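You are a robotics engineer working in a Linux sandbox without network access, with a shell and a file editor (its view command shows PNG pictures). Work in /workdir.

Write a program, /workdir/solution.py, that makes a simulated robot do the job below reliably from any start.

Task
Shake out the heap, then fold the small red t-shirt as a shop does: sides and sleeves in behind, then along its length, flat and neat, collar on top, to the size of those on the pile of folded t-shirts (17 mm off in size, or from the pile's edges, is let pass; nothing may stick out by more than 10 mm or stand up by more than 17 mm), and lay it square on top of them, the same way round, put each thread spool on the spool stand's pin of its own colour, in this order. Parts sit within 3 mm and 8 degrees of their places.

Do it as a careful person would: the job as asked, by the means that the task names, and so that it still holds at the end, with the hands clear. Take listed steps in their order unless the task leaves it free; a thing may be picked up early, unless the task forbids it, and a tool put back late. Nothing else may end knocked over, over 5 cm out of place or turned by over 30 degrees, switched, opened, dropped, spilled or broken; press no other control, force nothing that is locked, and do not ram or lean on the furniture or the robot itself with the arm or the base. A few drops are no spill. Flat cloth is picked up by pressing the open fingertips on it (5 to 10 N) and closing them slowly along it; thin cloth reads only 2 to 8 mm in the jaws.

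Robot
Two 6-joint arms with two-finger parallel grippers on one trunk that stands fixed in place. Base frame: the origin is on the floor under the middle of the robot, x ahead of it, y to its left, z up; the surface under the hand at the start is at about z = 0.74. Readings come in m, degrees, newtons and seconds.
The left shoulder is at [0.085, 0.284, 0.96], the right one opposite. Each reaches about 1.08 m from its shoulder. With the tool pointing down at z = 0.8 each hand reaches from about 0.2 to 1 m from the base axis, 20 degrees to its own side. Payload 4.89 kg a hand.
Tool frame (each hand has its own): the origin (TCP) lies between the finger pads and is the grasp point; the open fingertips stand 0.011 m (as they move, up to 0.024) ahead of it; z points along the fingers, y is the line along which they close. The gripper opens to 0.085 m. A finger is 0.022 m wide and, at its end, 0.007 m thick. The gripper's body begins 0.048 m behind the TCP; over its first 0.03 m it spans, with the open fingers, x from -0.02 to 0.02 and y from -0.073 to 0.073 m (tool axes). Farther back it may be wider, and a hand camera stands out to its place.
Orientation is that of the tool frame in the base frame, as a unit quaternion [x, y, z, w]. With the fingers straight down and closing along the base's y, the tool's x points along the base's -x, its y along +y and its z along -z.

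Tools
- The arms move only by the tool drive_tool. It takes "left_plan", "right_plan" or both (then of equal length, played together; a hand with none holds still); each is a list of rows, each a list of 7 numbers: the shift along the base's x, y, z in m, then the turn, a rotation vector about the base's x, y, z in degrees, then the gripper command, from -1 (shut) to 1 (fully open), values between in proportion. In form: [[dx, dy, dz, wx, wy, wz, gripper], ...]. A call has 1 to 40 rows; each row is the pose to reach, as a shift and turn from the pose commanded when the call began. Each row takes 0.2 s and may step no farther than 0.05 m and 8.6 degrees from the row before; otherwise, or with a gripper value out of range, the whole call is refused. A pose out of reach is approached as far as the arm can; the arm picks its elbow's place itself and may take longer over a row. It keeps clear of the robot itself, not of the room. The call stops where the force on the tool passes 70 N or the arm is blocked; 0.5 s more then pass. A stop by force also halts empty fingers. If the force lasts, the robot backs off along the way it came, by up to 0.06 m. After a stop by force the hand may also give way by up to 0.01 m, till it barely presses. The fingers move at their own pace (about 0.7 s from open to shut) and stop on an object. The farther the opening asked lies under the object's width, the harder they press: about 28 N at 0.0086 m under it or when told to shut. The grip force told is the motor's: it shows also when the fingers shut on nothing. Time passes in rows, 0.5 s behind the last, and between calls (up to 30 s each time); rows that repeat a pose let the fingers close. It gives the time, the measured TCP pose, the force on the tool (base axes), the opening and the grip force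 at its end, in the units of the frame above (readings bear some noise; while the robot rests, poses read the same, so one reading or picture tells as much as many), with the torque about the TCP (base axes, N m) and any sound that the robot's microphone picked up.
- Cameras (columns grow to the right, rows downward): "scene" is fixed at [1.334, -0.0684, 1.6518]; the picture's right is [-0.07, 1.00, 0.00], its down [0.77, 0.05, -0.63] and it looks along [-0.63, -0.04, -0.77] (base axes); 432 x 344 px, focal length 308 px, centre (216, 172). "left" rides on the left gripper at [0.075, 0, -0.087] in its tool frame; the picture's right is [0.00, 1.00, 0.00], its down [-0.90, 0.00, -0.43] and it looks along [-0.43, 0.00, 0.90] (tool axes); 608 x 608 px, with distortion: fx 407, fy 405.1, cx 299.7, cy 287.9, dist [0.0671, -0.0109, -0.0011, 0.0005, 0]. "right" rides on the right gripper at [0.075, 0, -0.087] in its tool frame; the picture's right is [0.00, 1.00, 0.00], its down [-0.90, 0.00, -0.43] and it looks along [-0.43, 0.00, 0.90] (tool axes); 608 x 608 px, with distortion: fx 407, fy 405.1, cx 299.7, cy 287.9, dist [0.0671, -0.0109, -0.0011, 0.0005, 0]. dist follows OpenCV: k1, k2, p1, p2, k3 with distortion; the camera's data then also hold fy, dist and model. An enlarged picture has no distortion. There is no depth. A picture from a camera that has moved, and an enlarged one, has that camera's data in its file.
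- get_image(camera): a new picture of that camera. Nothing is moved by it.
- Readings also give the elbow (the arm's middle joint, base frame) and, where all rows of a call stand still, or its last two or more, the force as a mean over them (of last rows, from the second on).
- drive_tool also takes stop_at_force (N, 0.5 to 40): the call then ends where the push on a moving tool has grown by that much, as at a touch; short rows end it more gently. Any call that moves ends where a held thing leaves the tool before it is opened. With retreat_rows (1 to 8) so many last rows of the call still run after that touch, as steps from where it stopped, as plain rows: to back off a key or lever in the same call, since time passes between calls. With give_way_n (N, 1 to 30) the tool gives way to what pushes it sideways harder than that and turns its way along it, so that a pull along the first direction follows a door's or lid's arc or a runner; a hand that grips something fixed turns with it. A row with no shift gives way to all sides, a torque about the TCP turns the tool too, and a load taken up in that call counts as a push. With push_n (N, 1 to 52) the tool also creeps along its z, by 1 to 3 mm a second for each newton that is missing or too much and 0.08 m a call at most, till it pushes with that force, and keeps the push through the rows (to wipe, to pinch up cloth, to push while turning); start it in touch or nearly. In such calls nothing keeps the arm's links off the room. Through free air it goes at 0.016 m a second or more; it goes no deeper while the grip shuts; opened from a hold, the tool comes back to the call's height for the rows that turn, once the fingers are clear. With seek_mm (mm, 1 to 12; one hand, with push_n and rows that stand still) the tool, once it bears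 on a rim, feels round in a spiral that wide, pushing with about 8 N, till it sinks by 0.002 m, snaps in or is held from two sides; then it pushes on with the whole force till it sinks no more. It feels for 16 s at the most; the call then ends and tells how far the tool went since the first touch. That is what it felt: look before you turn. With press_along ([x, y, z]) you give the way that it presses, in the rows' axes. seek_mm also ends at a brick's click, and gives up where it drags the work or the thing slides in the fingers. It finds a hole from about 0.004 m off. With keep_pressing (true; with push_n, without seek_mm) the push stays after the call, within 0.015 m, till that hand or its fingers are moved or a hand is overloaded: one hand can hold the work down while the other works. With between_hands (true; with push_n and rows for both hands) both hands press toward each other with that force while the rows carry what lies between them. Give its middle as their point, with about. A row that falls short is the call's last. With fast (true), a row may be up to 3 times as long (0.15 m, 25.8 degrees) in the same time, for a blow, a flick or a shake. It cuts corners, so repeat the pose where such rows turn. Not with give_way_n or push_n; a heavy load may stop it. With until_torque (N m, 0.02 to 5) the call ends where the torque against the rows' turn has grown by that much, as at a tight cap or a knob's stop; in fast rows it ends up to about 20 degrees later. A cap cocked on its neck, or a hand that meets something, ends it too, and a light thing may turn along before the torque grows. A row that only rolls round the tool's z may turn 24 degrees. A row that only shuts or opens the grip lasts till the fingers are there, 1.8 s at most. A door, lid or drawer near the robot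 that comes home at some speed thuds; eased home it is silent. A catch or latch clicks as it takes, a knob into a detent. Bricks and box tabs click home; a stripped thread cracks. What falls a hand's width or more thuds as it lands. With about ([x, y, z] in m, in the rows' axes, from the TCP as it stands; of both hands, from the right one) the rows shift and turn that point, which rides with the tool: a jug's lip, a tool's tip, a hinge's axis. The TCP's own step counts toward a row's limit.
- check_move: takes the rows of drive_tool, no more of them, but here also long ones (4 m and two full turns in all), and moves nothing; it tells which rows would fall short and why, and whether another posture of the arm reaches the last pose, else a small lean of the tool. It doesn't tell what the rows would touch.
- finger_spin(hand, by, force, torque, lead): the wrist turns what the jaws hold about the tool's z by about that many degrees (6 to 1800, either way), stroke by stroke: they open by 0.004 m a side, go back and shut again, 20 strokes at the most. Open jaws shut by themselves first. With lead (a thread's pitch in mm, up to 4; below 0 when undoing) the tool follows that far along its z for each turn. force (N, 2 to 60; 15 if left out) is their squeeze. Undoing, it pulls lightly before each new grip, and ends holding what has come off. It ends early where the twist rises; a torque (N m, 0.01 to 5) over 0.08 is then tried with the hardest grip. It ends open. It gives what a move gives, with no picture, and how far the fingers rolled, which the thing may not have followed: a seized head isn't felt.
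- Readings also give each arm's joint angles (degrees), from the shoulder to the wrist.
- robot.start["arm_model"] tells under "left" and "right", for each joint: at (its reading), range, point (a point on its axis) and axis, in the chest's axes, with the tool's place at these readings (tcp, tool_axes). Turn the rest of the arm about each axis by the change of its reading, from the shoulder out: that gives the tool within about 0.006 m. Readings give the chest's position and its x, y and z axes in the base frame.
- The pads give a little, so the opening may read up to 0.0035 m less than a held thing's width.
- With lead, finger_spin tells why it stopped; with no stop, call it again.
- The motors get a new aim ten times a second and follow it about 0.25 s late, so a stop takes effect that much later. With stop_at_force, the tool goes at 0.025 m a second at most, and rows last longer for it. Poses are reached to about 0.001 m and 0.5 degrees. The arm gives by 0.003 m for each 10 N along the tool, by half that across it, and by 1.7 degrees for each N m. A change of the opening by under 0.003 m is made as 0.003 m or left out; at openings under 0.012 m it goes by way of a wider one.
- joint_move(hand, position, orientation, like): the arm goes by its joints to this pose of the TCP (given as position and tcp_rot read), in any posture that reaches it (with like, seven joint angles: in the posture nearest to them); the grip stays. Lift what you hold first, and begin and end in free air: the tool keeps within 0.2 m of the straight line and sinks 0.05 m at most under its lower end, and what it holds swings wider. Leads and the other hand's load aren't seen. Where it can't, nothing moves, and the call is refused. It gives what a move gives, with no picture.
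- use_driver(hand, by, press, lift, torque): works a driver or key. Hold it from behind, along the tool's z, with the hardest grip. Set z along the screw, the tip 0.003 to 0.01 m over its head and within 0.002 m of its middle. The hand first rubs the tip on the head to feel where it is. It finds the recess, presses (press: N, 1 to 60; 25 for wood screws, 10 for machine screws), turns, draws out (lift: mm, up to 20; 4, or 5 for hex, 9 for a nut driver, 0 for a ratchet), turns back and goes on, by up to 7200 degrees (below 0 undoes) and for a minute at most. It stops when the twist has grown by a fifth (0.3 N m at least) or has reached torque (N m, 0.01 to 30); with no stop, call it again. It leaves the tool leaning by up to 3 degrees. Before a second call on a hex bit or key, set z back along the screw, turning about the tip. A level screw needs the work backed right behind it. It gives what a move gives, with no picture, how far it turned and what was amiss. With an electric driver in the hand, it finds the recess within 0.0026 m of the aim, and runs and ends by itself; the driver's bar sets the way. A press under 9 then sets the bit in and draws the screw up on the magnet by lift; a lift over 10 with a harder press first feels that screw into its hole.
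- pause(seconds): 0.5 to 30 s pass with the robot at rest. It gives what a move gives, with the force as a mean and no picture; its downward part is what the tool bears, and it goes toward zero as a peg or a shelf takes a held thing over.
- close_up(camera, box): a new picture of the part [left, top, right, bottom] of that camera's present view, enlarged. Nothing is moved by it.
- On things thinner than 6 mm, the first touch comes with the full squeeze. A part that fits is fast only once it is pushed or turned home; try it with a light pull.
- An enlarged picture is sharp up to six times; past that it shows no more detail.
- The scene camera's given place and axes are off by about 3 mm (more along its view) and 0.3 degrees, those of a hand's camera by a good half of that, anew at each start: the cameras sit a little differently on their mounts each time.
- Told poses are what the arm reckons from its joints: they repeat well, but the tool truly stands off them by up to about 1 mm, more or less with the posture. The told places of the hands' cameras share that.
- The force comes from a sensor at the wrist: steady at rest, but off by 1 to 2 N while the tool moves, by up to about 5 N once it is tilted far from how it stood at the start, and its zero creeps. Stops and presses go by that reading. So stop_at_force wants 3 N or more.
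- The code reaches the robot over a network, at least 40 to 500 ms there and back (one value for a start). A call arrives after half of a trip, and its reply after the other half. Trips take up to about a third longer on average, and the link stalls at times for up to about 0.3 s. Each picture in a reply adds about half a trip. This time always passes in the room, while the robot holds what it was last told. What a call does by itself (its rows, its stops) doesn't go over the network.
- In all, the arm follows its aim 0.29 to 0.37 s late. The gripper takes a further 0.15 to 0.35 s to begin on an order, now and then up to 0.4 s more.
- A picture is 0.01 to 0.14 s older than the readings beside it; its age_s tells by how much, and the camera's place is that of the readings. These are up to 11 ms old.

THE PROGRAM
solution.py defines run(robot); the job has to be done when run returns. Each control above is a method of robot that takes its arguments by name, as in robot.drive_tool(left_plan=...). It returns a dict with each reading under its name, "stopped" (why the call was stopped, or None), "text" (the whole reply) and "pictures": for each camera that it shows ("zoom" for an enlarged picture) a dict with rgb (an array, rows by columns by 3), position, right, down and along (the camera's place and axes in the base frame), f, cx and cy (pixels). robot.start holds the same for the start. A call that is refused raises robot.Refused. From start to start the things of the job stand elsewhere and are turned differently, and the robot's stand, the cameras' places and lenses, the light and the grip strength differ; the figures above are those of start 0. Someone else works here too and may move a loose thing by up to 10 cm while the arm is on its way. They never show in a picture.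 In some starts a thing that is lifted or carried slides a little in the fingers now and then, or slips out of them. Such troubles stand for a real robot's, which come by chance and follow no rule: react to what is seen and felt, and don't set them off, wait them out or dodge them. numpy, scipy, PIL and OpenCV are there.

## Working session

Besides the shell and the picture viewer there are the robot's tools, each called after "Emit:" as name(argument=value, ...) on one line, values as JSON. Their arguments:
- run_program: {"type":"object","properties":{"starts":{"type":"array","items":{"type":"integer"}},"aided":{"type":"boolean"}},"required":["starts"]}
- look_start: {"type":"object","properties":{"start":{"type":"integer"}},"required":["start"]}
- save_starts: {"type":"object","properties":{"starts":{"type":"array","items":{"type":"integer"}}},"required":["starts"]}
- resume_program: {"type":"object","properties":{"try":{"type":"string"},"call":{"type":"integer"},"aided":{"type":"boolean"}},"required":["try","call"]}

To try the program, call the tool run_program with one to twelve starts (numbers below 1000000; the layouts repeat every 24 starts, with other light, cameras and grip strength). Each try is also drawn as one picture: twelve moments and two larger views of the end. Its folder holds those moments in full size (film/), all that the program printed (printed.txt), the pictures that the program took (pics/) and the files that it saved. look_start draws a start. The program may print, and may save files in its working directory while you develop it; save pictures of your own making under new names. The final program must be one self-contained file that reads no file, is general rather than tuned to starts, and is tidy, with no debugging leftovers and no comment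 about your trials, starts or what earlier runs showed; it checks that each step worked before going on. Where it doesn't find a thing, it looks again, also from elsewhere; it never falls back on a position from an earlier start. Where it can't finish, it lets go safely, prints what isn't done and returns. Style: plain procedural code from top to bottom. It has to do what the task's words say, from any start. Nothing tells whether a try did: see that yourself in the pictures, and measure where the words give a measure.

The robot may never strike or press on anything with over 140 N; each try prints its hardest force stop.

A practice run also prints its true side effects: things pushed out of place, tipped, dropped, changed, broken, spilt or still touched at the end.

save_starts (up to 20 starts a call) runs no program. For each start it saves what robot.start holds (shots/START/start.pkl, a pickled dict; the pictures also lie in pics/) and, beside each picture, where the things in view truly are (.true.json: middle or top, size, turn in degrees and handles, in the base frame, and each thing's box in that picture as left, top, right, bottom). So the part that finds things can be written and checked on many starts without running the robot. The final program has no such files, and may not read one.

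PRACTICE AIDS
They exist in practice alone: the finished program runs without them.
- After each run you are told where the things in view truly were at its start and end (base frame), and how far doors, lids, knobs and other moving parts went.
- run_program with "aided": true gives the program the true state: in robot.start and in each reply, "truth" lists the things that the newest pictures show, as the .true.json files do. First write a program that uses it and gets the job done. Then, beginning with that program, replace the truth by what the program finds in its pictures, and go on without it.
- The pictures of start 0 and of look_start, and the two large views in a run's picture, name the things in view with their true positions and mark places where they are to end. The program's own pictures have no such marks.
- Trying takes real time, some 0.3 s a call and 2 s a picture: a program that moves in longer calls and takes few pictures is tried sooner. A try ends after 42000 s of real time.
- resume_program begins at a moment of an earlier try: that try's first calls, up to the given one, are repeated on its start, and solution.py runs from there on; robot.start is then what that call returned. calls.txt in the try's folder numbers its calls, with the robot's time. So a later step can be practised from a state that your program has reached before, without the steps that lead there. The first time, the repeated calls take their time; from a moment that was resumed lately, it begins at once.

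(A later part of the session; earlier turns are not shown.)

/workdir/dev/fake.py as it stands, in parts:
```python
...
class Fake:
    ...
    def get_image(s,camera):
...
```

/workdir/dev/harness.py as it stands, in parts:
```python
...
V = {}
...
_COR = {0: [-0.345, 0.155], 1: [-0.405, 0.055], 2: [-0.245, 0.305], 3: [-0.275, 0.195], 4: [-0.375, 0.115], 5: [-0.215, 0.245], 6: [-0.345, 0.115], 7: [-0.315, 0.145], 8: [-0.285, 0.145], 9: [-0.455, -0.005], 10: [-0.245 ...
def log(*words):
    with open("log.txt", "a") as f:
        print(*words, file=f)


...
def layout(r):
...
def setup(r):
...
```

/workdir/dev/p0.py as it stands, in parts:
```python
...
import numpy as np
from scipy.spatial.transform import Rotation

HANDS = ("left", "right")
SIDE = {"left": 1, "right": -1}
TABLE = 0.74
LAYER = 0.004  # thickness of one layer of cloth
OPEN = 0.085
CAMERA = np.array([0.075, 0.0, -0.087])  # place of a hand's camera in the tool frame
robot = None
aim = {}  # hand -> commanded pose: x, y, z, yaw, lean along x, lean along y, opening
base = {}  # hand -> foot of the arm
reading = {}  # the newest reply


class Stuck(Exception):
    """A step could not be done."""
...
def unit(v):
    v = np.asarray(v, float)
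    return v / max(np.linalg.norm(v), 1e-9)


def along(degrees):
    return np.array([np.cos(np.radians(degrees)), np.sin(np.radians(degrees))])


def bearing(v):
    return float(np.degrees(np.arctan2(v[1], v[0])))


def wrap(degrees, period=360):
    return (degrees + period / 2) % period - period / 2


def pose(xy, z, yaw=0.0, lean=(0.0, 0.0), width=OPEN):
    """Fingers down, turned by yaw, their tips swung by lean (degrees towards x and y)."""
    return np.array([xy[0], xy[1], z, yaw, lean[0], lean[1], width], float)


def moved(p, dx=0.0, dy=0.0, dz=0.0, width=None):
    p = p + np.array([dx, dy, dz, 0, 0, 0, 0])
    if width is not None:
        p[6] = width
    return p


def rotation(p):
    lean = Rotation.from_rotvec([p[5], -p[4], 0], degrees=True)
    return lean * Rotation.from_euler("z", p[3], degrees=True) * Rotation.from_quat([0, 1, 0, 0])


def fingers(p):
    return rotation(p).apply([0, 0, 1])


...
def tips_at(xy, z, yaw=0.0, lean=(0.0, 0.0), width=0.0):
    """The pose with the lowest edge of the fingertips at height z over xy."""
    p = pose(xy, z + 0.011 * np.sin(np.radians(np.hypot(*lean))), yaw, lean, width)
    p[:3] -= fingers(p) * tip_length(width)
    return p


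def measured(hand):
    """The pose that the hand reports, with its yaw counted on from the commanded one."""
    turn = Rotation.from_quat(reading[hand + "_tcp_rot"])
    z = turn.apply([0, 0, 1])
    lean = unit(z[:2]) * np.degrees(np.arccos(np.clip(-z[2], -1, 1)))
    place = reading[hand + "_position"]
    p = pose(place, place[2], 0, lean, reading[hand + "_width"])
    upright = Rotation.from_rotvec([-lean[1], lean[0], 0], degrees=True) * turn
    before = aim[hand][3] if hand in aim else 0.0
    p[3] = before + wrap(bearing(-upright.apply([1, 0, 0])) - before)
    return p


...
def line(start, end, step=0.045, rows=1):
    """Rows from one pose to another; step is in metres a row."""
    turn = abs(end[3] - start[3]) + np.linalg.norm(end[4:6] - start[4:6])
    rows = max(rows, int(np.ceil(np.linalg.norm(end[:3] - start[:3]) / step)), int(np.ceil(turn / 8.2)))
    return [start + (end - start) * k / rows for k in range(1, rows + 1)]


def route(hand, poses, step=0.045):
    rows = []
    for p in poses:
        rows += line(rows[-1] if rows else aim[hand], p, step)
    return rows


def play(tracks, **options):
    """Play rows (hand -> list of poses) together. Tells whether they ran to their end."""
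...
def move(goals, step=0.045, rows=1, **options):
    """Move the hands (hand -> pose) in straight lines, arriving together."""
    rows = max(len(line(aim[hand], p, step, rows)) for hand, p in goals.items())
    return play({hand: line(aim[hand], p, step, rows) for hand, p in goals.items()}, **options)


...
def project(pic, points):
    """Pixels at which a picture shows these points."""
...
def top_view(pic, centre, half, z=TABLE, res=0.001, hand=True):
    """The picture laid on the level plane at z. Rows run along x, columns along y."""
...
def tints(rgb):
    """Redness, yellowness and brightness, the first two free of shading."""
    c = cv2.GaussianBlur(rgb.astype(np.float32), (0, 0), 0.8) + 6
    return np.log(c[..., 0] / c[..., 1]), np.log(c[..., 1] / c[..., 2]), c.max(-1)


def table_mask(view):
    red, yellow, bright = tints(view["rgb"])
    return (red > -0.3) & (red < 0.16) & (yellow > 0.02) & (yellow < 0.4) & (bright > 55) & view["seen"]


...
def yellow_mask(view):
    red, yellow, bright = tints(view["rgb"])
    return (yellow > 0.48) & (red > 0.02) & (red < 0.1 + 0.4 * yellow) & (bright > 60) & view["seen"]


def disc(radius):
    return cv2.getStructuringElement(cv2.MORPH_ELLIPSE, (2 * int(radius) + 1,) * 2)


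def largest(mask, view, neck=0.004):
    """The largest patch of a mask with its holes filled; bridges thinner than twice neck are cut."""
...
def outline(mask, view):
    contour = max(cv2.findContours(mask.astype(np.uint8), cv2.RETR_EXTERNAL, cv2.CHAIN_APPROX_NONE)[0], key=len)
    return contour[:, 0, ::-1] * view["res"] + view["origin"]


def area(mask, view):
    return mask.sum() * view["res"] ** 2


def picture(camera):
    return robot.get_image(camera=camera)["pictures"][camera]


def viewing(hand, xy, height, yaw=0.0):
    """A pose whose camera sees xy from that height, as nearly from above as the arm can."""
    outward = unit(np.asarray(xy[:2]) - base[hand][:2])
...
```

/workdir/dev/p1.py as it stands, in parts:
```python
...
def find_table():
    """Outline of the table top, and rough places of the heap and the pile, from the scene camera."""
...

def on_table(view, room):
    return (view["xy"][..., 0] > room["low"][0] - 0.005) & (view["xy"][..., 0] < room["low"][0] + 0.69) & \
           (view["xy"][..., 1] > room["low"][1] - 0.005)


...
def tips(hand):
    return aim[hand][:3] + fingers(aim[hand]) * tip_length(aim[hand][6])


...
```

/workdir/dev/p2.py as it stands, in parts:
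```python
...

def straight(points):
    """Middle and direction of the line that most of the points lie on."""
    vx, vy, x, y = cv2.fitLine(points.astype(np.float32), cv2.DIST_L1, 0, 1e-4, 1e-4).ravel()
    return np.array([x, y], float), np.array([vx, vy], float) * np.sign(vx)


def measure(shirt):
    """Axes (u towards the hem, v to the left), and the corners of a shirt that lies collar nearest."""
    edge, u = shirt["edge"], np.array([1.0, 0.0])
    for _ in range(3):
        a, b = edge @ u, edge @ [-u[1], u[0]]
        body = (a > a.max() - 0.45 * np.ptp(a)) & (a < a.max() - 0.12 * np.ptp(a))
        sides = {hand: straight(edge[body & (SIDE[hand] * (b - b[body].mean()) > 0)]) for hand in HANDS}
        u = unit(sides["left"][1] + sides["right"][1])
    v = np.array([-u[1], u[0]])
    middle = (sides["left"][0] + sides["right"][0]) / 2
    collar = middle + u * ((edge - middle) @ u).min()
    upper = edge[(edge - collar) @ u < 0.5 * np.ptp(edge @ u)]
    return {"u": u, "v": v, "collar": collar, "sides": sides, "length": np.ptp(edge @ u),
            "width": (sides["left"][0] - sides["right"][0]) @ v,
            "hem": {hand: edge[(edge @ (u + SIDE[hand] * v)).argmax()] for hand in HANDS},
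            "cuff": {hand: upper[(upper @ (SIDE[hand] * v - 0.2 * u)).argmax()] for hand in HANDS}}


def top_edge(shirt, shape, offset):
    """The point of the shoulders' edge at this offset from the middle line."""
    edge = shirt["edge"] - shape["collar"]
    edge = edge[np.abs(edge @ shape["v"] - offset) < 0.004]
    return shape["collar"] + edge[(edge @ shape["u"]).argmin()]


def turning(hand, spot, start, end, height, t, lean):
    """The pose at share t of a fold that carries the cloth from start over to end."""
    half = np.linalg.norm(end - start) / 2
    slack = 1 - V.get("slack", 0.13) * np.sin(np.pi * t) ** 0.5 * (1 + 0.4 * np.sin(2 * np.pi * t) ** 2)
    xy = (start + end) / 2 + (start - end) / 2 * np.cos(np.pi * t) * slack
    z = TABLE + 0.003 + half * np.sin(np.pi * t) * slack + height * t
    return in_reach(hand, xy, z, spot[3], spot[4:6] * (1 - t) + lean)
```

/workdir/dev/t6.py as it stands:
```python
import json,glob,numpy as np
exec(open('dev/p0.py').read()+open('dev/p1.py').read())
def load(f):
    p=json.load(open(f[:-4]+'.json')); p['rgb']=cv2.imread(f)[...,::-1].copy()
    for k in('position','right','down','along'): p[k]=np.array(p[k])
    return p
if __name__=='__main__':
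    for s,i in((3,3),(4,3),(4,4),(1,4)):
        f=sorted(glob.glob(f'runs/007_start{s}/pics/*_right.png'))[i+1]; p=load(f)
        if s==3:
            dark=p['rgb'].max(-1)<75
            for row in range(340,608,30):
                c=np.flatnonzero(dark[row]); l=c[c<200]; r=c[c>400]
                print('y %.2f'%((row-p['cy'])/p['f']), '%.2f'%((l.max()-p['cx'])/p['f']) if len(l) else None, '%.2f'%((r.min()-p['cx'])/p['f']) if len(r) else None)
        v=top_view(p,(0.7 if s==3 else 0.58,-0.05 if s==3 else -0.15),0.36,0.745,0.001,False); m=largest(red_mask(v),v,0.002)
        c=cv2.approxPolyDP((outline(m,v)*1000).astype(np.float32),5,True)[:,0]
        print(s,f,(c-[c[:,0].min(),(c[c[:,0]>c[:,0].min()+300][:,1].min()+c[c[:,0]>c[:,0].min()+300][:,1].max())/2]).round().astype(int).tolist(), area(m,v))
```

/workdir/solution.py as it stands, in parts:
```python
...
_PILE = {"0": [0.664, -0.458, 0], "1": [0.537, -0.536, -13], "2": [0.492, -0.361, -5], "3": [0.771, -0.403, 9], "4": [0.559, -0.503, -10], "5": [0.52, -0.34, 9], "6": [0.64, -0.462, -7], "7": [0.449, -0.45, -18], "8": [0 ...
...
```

View /workdir/view/m.png

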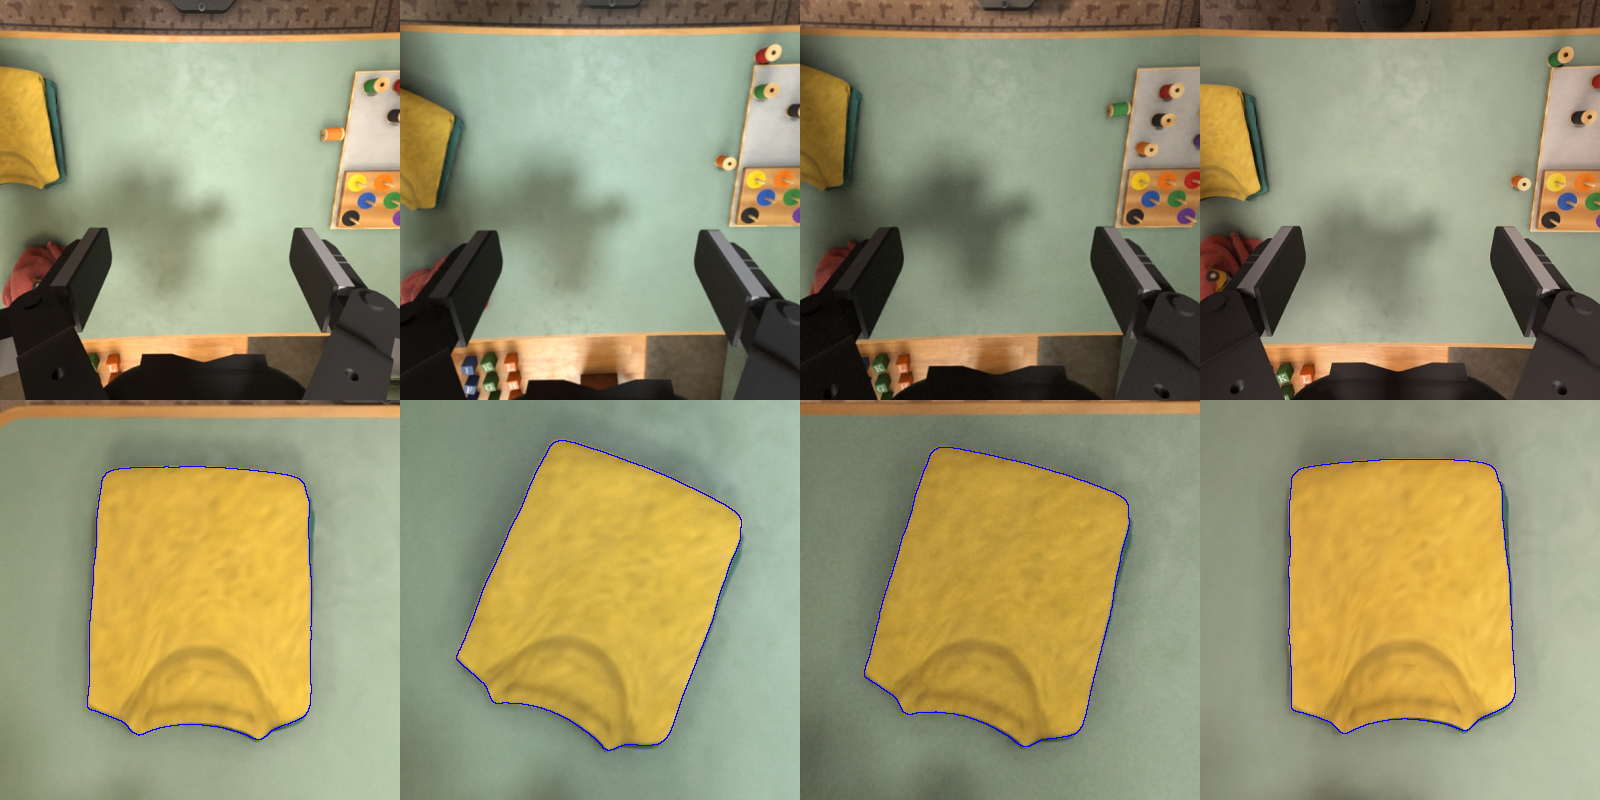

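```bash
cd /workdir; python3 - <<'E'
s=open('dev/p0.py').read()
s=s.replace('''reading = {}  # the newest reply
''','''camera_shift = {}  # hand -> measured correction of its camera's place, in the tool frame
reading = {}  # the newest reply
''')
s=s.replace('''def picture(camera):
    return robot.get_image(camera=camera)["pictures"][camera]
''','''def picture(camera):
    pic = dict(robot.get_image(camera=camera)["pictures"][camera])
    if camera in camera_shift:
        pic["position"] = pic["position"] + rotation(aim[camera]).apply(camera_shift[camera])
    return pic
''')
s+='''

def look(hand, xy, height, yaw=0.0):
    move({hand: viewing(hand, xy, height, yaw)})
    return picture(hand)


def calibrate(hand, xy, height, locate):
    """Correct a camera's place: seen from two opposite turns of the wrist, its error changes sign."""
    pics = [look(hand, xy, height, SIDE[hand] * yaw) for yaw in (90, -90)]
    places = [locate(pic) for pic in pics]
    if places[0] is not None and places[1] is not None and np.linalg.norm(places[0] - places[1]) < 0.02:
        shift = rotation(aim[hand]).inv().apply([*(places[0] - places[1]) / 2, 0])
        camera_shift[hand] = camera_shift.get(hand, 0) + shift
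    return pics
'''
open('dev/p0.py','w').write(s)

s=open('dev/p1.py').read()
i=s.index('def on_table')
s=s[:i]+'''def straight(points):
    """Middle and direction of the line that most of the points lie on."""
    vx, vy, x, y = cv2.fitLine(points.astype(np.float32), cv2.DIST_L1, 0, 1e-4, 1e-4).ravel()
    return np.array([x, y], float), np.array([vx, vy], float)


def left_of(u):
    return np.array([-u[1], u[0]])


def block(edge, u):
    """The box round the outline of a folded shirt whose long sides run roughly along u."""
    for _ in range(3):
        a, b = edge @ u, edge @ left_of(u)
        flank = np.abs(a - (a.max() + a.min()) / 2) < 0.33 * np.ptp(a)
        ways = [straight(edge[flank & (side * (b - b[flank].mean()) > 0)])[1] for side in (1, -1)]
        u = unit(sum(way * np.sign(way @ u) for way in ways))
    axes = np.array([u, left_of(u)])
    low, high = (edge @ axes.T).min(0), (edge @ axes.T).max(0)
    return {"centre": (low + high) / 2 @ axes, "u": u, "v": left_of(u), "length": high[0] - low[0], "width": high[1] - low[1]}


def see_pile(pic, centre):
    """The box round the pile's top shirt, with u pointing to its collar, or None."""
    view = top_view(pic, centre, 0.24, PILE - 0.007)
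    mask = largest(yellow_mask(view), view, 0.006)
    if area(mask, view) < 0.02:
        return None
    edge = outline(mask, view)
    _, size, turn = cv2.minAreaRect(edge.astype(np.float32))
    pile = block(edge, along(turn + 90 * (size[1] > size[0])))
    middle = edge[np.abs((edge - pile["centre"]) @ pile["v"]) < 0.01]
    if ((middle.max(0) + middle.min(0)) / 2 - pile["centre"]) @ pile["u"] > 0:  # the neck's notch shortens its end
        pile["u"], pile["v"] = -pile["u"], -pile["v"]
    return pile


def see_lane(pic, centre):
    """The table's near edge (x) and the free lane between the things to the right and left (y), or None."""
    view = top_view(pic, centre, np.array([0.3, 0.45]), TABLE, 0.002)
    ground = largest(table_mask(view), view, 0.004)
    if area(ground, view) < 0.08:
        return None
    x, y = view["xy"][..., 0], view["xy"][..., 1]
    near = np.median([x[column, 0].min() for column in ground.T if column.sum() > 100]) - 0.008
    things = ~table_mask(view) & view["seen"] & (x > near + 0.025) & (x < near + 0.42)
    things = y[cv2.morphologyEx(things.astype(np.uint8), cv2.MORPH_OPEN, disc(2)) > 0]
    bounds = np.sort([centre[1] - 0.35, centre[1] + 0.35, *things[np.abs(things - centre[1]) < 0.35]])
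    widest = np.diff(bounds).argmax()
    return near, bounds[widest], bounds[widest + 1] - 0.008


def survey():
    """Find the table, the heap, the pile and the free lane beside it, where the shirt is to be folded."""
    room = find_table()
    if room is None:
        move({hand: pose((0.4, 0.5 * SIDE[hand]), 1.15) for hand in HANDS})
        room = find_table()
    if room is None:
        raise Stuck("the table with the heap and the pile is not to be seen")
    centre = np.array([room["low"][0] + 0.16, room["pile"][1] + 0.37])
    room["rest"] = pose((0.45, max(centre[1] + 0.42, 0.25)), 1.05)
    move({"left": room["rest"]})
    lane = see_lane(look("right", centre, 0.56), centre) or see_lane(look("right", centre + [0.05, 0], 0.5), centre)
    if lane is None or lane[2] - lane[1] < 0.36:
        raise Stuck("there is no free place on the table to fold the shirt")
    room["near"], room["right"], room["left"] = lane
    calibrate("right", room["pile"], 0.46, lambda pic: (see_pile(pic, room["pile"]) or {}).get("centre"))
    look_at_pile(room)
    return room


def look_at_pile(room):
    for height in (0.44, 0.52, 0.56):
        pile = see_pile(look("right", room["pile"], height), room["pile"])
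        if pile:
            settled = np.linalg.norm(pile["centre"] - room["pile"]) < 0.04
            room["pile"], room["stack"] = pile["centre"], pile
            if settled:
                return
    raise Stuck("the pile of folded shirts is not to be seen")


'''+s[i:]
open('dev/p1.py','w').write(s)
s=open('dev/p0.py').read().replace('TABLE = 0.74\n','TABLE = 0.74\nPILE = 0.782  # height of the top of the folded shirts\n'); open('dev/p0.py','w').write(s)
s=open('dev/p2.py').read()
i,j=s.index('def straight'),s.index('def measure')
open('dev/p2.py','w').write(s[:i]+s[j:])
E
cat > dev/p3.py <<'E'


# ---------------------------------------------------------------- finding the spools and their pins

SPOOL_RADIUS, SPOOL_LENGTH, HOLE_RADIUS = 0.0125, 0.036, 0.0037
BOARD, STAND, PIN = 0.749, 0.761, 0.791  # heights of their tops
DISC_RADIUS = 0.019  # of the coloured disc round each pin
PINS = np.array([(-40, -54), (-40, 0), (-40, 54), (0, -27), (0, 27), (40, -54), (40, 54)]) / 1000
THREADS = {"red": (1.1, 0.15), "orange": (0.65, 0.85), "yellow": (0.22, 1.1), "green": (-0.45, 0.57),
           "blue": (-0.3, -0.4), "purple": (0.45, -0.55), "black": (0.08, 0.08)}  # redness and yellowness
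WAYS = along(np.arange(0, 360, 5)).T


def sample(view, points):
    """The colours of a top view at these points."""
    cells = ((points - view["origin"]) / view["res"]).astype(np.float32)
    return cv2.remap(view["rgb"], cells[..., 1], cells[..., 0], cv2.INTER_LINEAR).astype(np.float32)


def tint_of(colours):
    r, g, b = np.median(colours.reshape(-1, 3), 0) + 6
    return np.log([r / g, g / b])


def unlikeness(tint, colour):
    """How far a tint is from a thread's colour, which glare may pale and shade may deepen."""
    grey = np.array(THREADS["black"])
    full = np.array(THREADS[colour]) - grey
    share = np.clip((tint - grey) @ full / max(full @ full, 1e-6), 0.4, 1.6)
    return np.linalg.norm(tint - grey - share * full)


def edge_score(view, points, normals):
    """For each place, how well the edges round it match an outline of points with normals (1 at best)."""
    if "slope" not in view:
        image = np.log(cv2.GaussianBlur(view["rgb"].astype(np.float32), (0, 0), 0.8) + 12)
        gx, gy = (cv2.Sobel(image, cv2.CV_32F, *order) / 8 for order in ((0, 1), (1, 0)))
        view["slope"] = ((gx + 1j * gy) ** 2).sum(-1) / ((gx ** 2 + gy ** 2).sum(-1) + 0.0012) * view["seen"]
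    size = int(np.abs(points).max() / view["res"]) + 3
    cells = np.stack(np.mgrid[-size:size + 1, -size:size + 1], -1)
    weights = np.exp(-((cells[:, :, None] - points / view["res"]) ** 2).sum(-1) / 1.3)
    kernel = weights @ (normals @ [1, 1j]) ** 2 / weights.sum()
    return sum(cv2.filter2D(part(view["slope"]).astype(np.float32), -1, part(kernel).astype(np.float32))
               for part in (np.real, np.imag))


def fit_rim(view, centre, radius):
    """The exact middle of a round edge near centre, and the share of the edge that agrees with it."""
    for span in (0.004, 0.002):
        radii = radius + np.linspace(-span, span, 33)
        profile = cv2.GaussianBlur(sample(view, centre + WAYS[:, None] * radii[None, :, None]), (5, 1), 0)
        step = np.linalg.norm(profile[:, 4:] - profile[:, :-4], axis=-1)
        weight = np.maximum(step - 0.7 * step.max(1, keepdims=True), 0) + 1e-9
        found = (weight * radii[2:-2]).sum(1) / weight.sum(1)
        terms, good = np.c_[WAYS, np.ones(len(WAYS))], np.ones(len(WAYS), bool)
        for slack in (0.002, 0.001, 0.0006, 0.0005):
            fit = np.linalg.lstsq(terms[good], found[good], rcond=None)[0]
            good = np.abs(terms @ fit - found) < slack
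        centre = centre + fit[:2]
    return centre, good.mean()


def see_pins(pic, centre, half):
    """The places of the stand's seven pins, or None."""
    view = top_view(pic, centre, half, STAND)
    score, best, pins = edge_score(view, DISC_RADIUS * WAYS, WAYS), 0.3, None
    for turn in range(0, 360, 2):
        pattern = PINS @ np.array([along(turn), along(turn + 90)])
        total = sum(np.roll(score, -np.round(pin / view["res"]).astype(int), (0, 1)) for pin in pattern) / len(PINS)
        if total.max() > best:
            best, pins = total.max(), pattern + view["xy"].reshape(-1, 2)[total.argmax()]
    V["stand"] = round(float(best), 2)
    if pins is None:
        return None
    view = top_view(pic, pins.mean(0), 0.11, STAND, 0.0005)
    fits = [fit_rim(view, pin, DISC_RADIUS) for pin in pins]
    V["q"] = [round(f[1], 2) for f in fits]
    return np.array([place if share > 0.6 else pin for pin, (place, share) in zip(pins, fits)])


def see_upright(pic, centre, half):
    """The places of the standing spools, known by their round ends with a hole in the middle."""
    view = top_view(pic, centre, half, BOARD + SPOOL_LENGTH)
    score = edge_score(view, SPOOL_RADIUS * WAYS, WAYS) + edge_score(view, HOLE_RADIUS * WAYS, WAYS)
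    V["up"] = np.round(np.sort(score[(score > 1.0) & (score == cv2.dilate(score, disc(10)))])[::-1], 2)
    return list(view["xy"][(score > 1.33) & (score == cv2.dilate(score, disc(10)))])


def see_patches(pic, centre, half):
    """The places of patches as large as a spool that are neither table nor board."""
    view = top_view(pic, centre, half, TABLE + SPOOL_RADIUS)
    red, yellow, bright = tints(view["rgb"])
    ground = table_mask(view)
    if not ground.any():
        return []
    red, yellow = red - np.median(red[ground]), yellow - np.median(yellow[ground])
    other = (np.hypot(red - np.clip(red, 0, 0.2), yellow) > 0.3) | (bright < 0.4 * np.median(bright[ground]))
    count, labels = cv2.connectedComponents(cv2.morphologyEx((other & view["seen"]).astype(np.uint8), cv2.MORPH_OPEN, disc(7)))
    return [view["xy"][labels == k].mean(0) for k in range(1, count) if 0.0003 < area(labels == k, view) < 0.003]


def see_lying(pic, centre):
    """Middle and bearing of the axis of a spool that lies near centre, seen from straight above, or None."""
    view = top_view(pic, centre, 0.05, TABLE + SPOOL_RADIUS)
    marks = [(a, b, 0, 1) for a in np.linspace(-0.017, 0.017, 24) for b in (-SPOOL_RADIUS, SPOOL_RADIUS)]
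    marks += [(a, b, 1, 0) for a in (-0.0183, -0.015, 0.015, 0.0183) for b in np.linspace(-0.01, 0.01, 12)]
    marks, best, found = np.array(marks), 0.5, None
    for turn in range(0, 180, 3):
        axes = np.array([along(turn), along(turn + 90)])
        score = edge_score(view, marks[:, :2] @ axes, marks[:, 2:] @ axes)
        if score.max() > best:
            best, found = score.max(), (view["xy"].reshape(-1, 2)[score.argmax()], turn)
    V["lying"] = round(float(best), 2)
    return found


def held_tint(hand):
    """The tint of the thread between the fingers."""
    pic = picture(hand)
    points = [(0.0115, y, z) for y in np.linspace(-0.004, 0.004, 7) for z in np.linspace(0.018, 0.03, 7)]
    pixels = project(pic, aim[hand][:3] + rotation(aim[hand]).apply(points)).astype(int)
    return tint_of(pic["rgb"][pixels[:, 1], pixels[:, 0]])
E
cat > dev/p4.py <<'E'


# ---------------------------------------------------------------- putting the spools on their pins

CARRY = 0.83  # height of the fingertips at which a held spool clears the others
LOOKS = [(0, 0), (0, -0.2), (0.2, 0), (0, 0.15), (-0.08, 0), (0.25, -0.25), (0, -0.4)]  # from the spools' corner


def touch_down(p):
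    """Lower the left hand gently to a pose. Tells whether it got there without meeting anything."""
    return move({"left": p}, stop_at_force=4)


def holds(size):
    return size - 0.005 < reading["left_width"] < size + 0.003


def take(p, opening, size):
    """Shut the fingers on a spool at a pose. Where that fails they open and rise again."""
    down = moved(p, width=opening)
    play({"left": route("left", [moved(down, dz=0.075), moved(down, dz=0.035)])})
    if touch_down(down):
        play({"left": [moved(p, width=0.0)]})
        if holds(size):
            return True
    release(opening)
    return False


def release(opening):
    p = moved(aim["left"], width=opening)
    play({"left": [p] + line(p, moved(p, dz=0.07), 0.025)})


def clearest(place, yaws, opening, things):
    """The first of the yaws that keeps the open fingers clear of things (place, radius), else the clearest."""
    def clearance(yaw):
        corners = [place + side * (opening / 2 + 0.005) * along(yaw + 90) + edge * along(yaw)
                   for side in (-1, 1) for edge in (-0.007, 0.007)]
        return min([0.012] + [np.linalg.norm(corner - at) - radius for corner in corners for at, radius in things])
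    return max(yaws, key=clearance)


def find_stand(room):
    """The stand's pins and their colours."""
    for offset in LOOKS:
        centre = room["spools"] + offset
        pics = [look("left", centre, 0.44)]
        pins = see_pins(pics[0], centre, 0.28)
        if pins is None:
            continue
        middle = lambda places: None if places is None else places.mean(0)
        pics += calibrate("left", pins.mean(0), 0.22, lambda pic: middle(see_pins(pic, pins.mean(0), 0.2)))
        tints_seen = []
        for pic in pics:
            places = see_pins(pic, pins.mean(0), 0.2)
            if places is not None:
                view = top_view(pic, places.mean(0), 0.11, STAND)
                tints_seen.append([tint_of(sample(view, (place + 0.014 * WAYS)[None])) for place in places])
        deepest = [max(seen, key=lambda tint: np.linalg.norm(tint - THREADS["black"])) for seen in zip(*tints_seen)]
        order = linear_sum_assignment([[unlikeness(tint, colour) for colour in THREADS] for tint in deepest])[1]
        log("discs", [(list(THREADS)[k], np.round(t, 2).tolist()) for k, t in zip(order, deepest)], camera_shift)
        return {"pins": pins, "colours": [list(THREADS)[k] for k in order], "filled": set()}
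    raise Stuck("the spool stand is not to be seen")


def look_over_spools(room, stand, centre):
    """Bring the stand's record up to date, and list the loose spools that stand and those that may lie."""
    pic = look("left", centre, 0.44)
    pins = see_pins(pic, centre, 0.28)
    upright = see_upright(pic, centre, 0.34)
    log("overview", V["stand"], V["up"])
    if pins is not None:
        stand["pins"] = pins
    eye = pic["position"]
    for k in list(stand["filled"]):
        top = eye[:2] + (stand["pins"][k] - eye[:2]) * (1 + (STAND - BOARD) / (eye[2] - STAND - SPOOL_LENGTH))
        others = [place for place in upright if np.linalg.norm(place - top) > 0.006]
        if pins is not None and len(others) == len(upright):
            stand["filled"].remove(k)
        upright = others
    patches = [place for place in see_patches(pic, centre, 0.34) if place[0] > room["near"] + 0.005
               and min(np.linalg.norm(place - other) for other in [*stand["pins"], *upright]) > 0.03]
    return upright, patches


def stand_up(room, stand, place, others, attempt):
    """Bring a lying spool to the free lane and tip it upright there. Tells where it stands, or None."""
    found = see_lying(look("left", place, 0.24), place)
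    log("lying", V["lying"], found)
    if found is None:
        return None
    place, axis = found
    things = [(pin, 0.028) for pin in stand["pins"]] + [(other, 0.017) for other in others]
    by_ends, by_sides = wrap(axis + 90, 180), wrap(axis, 180)
    yaw = clearest(place, [by_ends, by_sides], 0.05, things) if attempt % 3 < 2 else by_sides
    size, z = (SPOOL_LENGTH, BOARD + 0.002) if yaw == by_ends else (2 * SPOOL_RADIUS, TABLE + 0.006)
    if not take(tips_at(place, z, yaw, width=size), size + 0.013, size):
        return None
    spot = np.array([max(room["near"] + 0.15, 0.52), room["left"] - 0.15])
    across = bearing(spot - base["left"][:2]) + 90
    down = tips_at(spot, z - 0.01, across - 90 * (yaw == by_ends))
    if not play({"left": route("left", [moved(aim["left"], dz=0.06), moved(down, dz=0.07), moved(down, dz=0.025)], 0.03)}):
        release(size + 0.013)
        return None
    touch_down(down)
    release(size + 0.013)

    found = see_lying(look("left", spot, 0.24, aim["left"][3]), spot)
    log("lying again", V["lying"], found, spot, across)
    if found is None or abs(wrap(found[1] - across, 180)) > 25:
        return None
    place, yaw = found[0], across + wrap(found[1] - across, 180)
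    ahead = along(yaw)
    if not take(tips_at(place - 0.006 * ahead, TABLE + 0.0025, yaw, -50 * ahead), 0.05, 2 * SPOOL_RADIUS):
        return None
    down = tips_at(place, TABLE + 0.001, yaw, 40 * ahead)
    if play({"left": route("left", [moved(aim["left"], dz=0.04), moved(down, dz=0.045), moved(down, dz=0.018)], 0.02)}):
        touch_down(down)
    release(0.05)
    return place


def thread_on(pin, yaw):
    """Lower the held spool over a pin, feeling for it where it doesn't slip on at once."""
    down = tips_at(pin, STAND + 0.012, yaw)
    if not play({"left": route("left", [moved(down, dz=CARRY - STAND - 0.012), moved(down, dz=0.048)], 0.03)}):
        return False
    touch_down(down)
    log("inserted to", round(tips("left")[2], 4))
    if tips("left")[2] > PIN + 0.004 and holds(2 * SPOOL_RADIUS):
        play({"left": [aim["left"]] * 2}, push_n=5, seek_mm=5)
        log("sought to", np.round(tips("left") - [*pin, 0], 4))
    return tips("left")[2] < PIN + 0.004


def put_spool(room, stand, place, others):
    """Take a standing spool and put it on the pin of its colour."""
    hand = "left"
    pic = look(hand, place, 0.22)
    near = sorted(see_upright(pic, place, 0.06), key=lambda seen: np.linalg.norm(seen - place))
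    if not near:
        return
    place, share = fit_rim(top_view(pic, near[0], 0.03, BOARD + SPOOL_LENGTH, 0.0005), near[0], SPOOL_RADIUS)
    log("spool", np.round(place, 4), share, V["up"], [np.round((place - x["centre"][:2]) * 1000, 1) for x in robot.truth or [] if "thread" in x["name"] and np.linalg.norm(place - x["centre"][:2]) < 0.01])
    things = [(other, SPOOL_RADIUS) for other in [*stand["pins"], *others] if np.linalg.norm(other - place) > 0.01]
    yaw = clearest(place, sorted(range(-90, 91, 15), key=abs), 0.04, things)
    on_stand = np.linalg.norm(stand["pins"] - place, axis=1).min() < 0.03
    if not take(tips_at(place, (STAND if on_stand else BOARD) + 0.015, yaw), 0.04, 2 * SPOOL_RADIUS):
        return
    lifted = move({hand: tips_at(place, CARRY, yaw)}, 0.025)
    tint = held_tint(hand)
    k = min(set(range(len(PINS))) - stand["filled"], key=lambda k: unlikeness(tint, stand["colours"][k]))
    log("colour", stand["colours"][k], np.round(tint, 2), sorted((round(unlikeness(tint, c), 2), c) for c in THREADS)[:2])
    for _ in range(2):
        if not (lifted and move({hand: moved(viewing(hand, stand["pins"][k], 0.22), width=0.0)}, 0.03) and holds(2 * SPOOL_RADIUS)):
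            break
        pins = see_pins(picture(hand), stand["pins"][k], 0.2)
        log("pins", V["stand"], V.get("q"), k)
        if pins is None:
            break
        moved_by = np.linalg.norm(pins[k] - stand["pins"][k])
        stand["pins"] = pins
        if moved_by < 0.015:
            if thread_on(pins[k], 0.0):
                stand["filled"].add(k)
                release(0.036)
                return
            break
    if holds(2 * SPOOL_RADIUS):  # set it back, to take it afresh
        play({hand: route(hand, [tips_at(tips(hand)[:2], CARRY, aim[hand][3]), tips_at(place, CARRY, yaw), tips_at(place, STAND + 0.03, yaw)], 0.03)})
        touch_down(tips_at(place, TABLE + 0.012, yaw))
    release(0.04)


def put_spools(room):
    room["spools"] = np.array([room["near"] + 0.16, room["left"] + 0.09])
    stand, misses = find_stand(room), 0
    for attempt in range(30):
        upright, patches = look_over_spools(room, stand, room["spools"] + LOOKS[misses % len(LOOKS)])
        log("filled", stand["filled"], "upright", np.round(upright, 3).tolist(), "patches", np.round(patches, 3).tolist())
        if len(stand["filled"]) == len(PINS):
            return
        if upright:
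            place = min(upright, key=lambda place: np.linalg.norm(place - stand["pins"].mean(0)))
            put_spool(room, stand, place, upright + patches)
        elif patches:
            place = stand_up(room, stand, patches.pop(attempt % len(patches)), patches, attempt)
            if place is not None:
                put_spool(room, stand, place, patches)
        misses = 0 if upright else misses + (not patches)
    missing = [colour for k, colour in enumerate(stand["colours"]) if k not in stand["filled"]]
    raise Stuck("these spools are not on their pins: " + ", ".join(missing))
E
sed -i 's/^from scipy.spatial.transform import Rotation/from scipy.optimize import linear_sum_assignment\nfrom scipy.spatial.transform import Rotation/' dev/p0.py
cat > dev/mk.sh <<'E'
cd /workdir; (cat dev/p0.py dev/p1.py dev/p2.py dev/p3.py dev/p4.py dev/harness.py; echo "_PILE = $(cat dev/piles.json)"; cat dev/$1.py) > solution.py
E
cat > dev/e8.py <<'E'
def run(r):
    setup(r)
    room = survey()
    L = layout(r)
    log("room", room, camera_shift, _COR.get(L), _PILE.get(str(L)))
    move({"right": pose((0.45, min(room["right"] - 0.1, -0.35)), 1.1)})
    try:
        put_spools(room)
        print("done")
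    except Stuck as why:
        print(why)
E
sh dev/mk.sh e8
cat > dev/t10.py <<'E'
exec(open('solution.py').read())
import glob,json,re
exec(open('dev/t6.py').read().split("if __name__")[0].split("\n",2)[2])
def truth(L):
    T={}
    for f in glob.glob(f'shots/{L}/pics/*.true.json'):
        for x in json.load(open(f))['things']: T.setdefault(x['name'],x)
    return T
if __name__=='__main__':
  for d in sorted(glob.glob('runs/010_*')):
    s=int(re.findall(r'\d+',d)[-1]); T=truth(s%24); b=np.array(T['grey sewing board']['centre'][:2])
    sp=np.array([x['centre']+[x['yaw']] for n,x in T.items() if 'thread' in n])
    fs=sorted(glob.glob(d+'/pics/*_right.png')); px,py,pa=_PILE[str(s%24)]
    p=load(fs[1]); pile=see_pile(load(fs[2]),(px,py))
    print(s,np.round(see_lane(p,p['position'][:2]),3),round(b[0]-0.225,3),_COR[s%24],np.round((pile['centre']-[px,py])*1000),round(bearing(pile['u'])-pa,1),round(pile['length'],3),round(pile['width'],3))
    for f in sorted(glob.glob(d+'/pics/*_left.png'))[-6:-4]:
        p=load(f); out=[]
        pins=see_pins(p,b,0.28); up=see_upright(p,b,0.3)
        for c in see_patches(p,b-[0.05,0],0.3):
            if min(np.linalg.norm(c-o) for o in [*pins,*up])<0.03 or c[0]<b[0]-0.22: continue
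            k=np.linalg.norm(sp[:,:2]-c,axis=1); q=sp[k.argmin()]; f=see_lying(p,c)
            out.append('%s %s'%(np.round((c-q[:2])*1000), (V['lying'],np.round((f[0]-q[:2])*1000),wrap(f[1]-q[3]-90,180)) if f else None))
        print('   ',V['stand'],len(up),(sp[:,2]<0.756).sum(),out)
E
python3 dev/t10.py
```

```text
11 [ 0.483 -0.314  0.202] 0.48 [-0.305, 0.205] [1. 1.] 0.7 0.216 0.178
    0.91 6 1 ['[ 2. -6.] (0.77, array([ 2., -6.]), np.float64(1.0))']
    0.42 6 1 ['[3. 4.] (0.79, array([3., 3.]), np.float64(-2.0))', '[ 4. 33.] None']
15 [ 0.475 -0.352  0.156] 0.48 [-0.325, 0.155] [-2.  1.] 1.3 0.22 0.181
    0.94 6 1 []
    0.43 5 1 ['[-6.  9.] (0.54, array([-7., 11.]), np.float64(-1.0))', '[-0. 32.] None']
16 [ 0.479 -0.323  0.153] 0.48 [-0.295, 0.155] [-2. -1.] 1.4 0.219 0.18
    0.93 5 2 ['[ 0. -4.] (0.73, array([-1., -4.]), np.float64(0.0))']
    0.46 5 2 ['[ 4. -2.] (0.53, array([ 2., -2.]), np.float64(-86.0))', '[2. 3.] (0.71, array([1., 2.]), np.float64(0.0))', '[-2. 30.] None']
17 [ 0.276 -0.262  0.248] 0.28 [-0.245, 0.255] [-4. -1.] 1.3 0.218 0.179
    0.89 7 0 []
    0.41 6 0 []
19 [ 0.43  -0.377  0.107] 0.43 [-0.365, 0.115] [-1. -2.] 0.6 0.219 0.18
    0.93 6 1 ['[ 0. -8.] (0.75, array([ 0., -7.]), np.float64(0.0))']
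    0.39 6 1 ['[ 3. 30.] None', '[3. 6.] (0.68, array([5., 4.]), np.float64(0.0))']
22 [ 0.43 -0.31  0.25] 0.43 [-0.285, 0.255] [-1. -2.] 1.3 0.219 0.18
    0.91 6 1 ['[ 0. -0.] (0.63, array([ 0., -3.]), np.float64(0.0))']
    0.44 6 1 ['[-36.  29.] (0.55, array([1., 0.]), np.float64(6.0))', '[-1.  3.] (0.55, array([-2.,  3.]), np.float64(3.0))', '[ 17. -17.] (0.55, array([-1.,  3.]), np.float64(3.0))', '[165.  53.] None']
27 [ 0.53  -0.302  0.19 ] 0.53 [-0.275, 0.195] [-2. -1.] 1.3 0.216 0.178
    0.92 7 0 []
    0.44 7 0 []
6 [ 0.428 -0.376  0.106] 0.43 [-0.345, 0.115] [-4. -7.] 1.9 0.22 0.18
    0.94 5 2 ['[2. 0.] None', '[ 0. -5.] (0.74, array([ 0., -5.]), np.float64(2.0))']
    0.45 5 2 ['[0. 4.] (0.7, array([1., 2.]), np.float64(2.0))']
```

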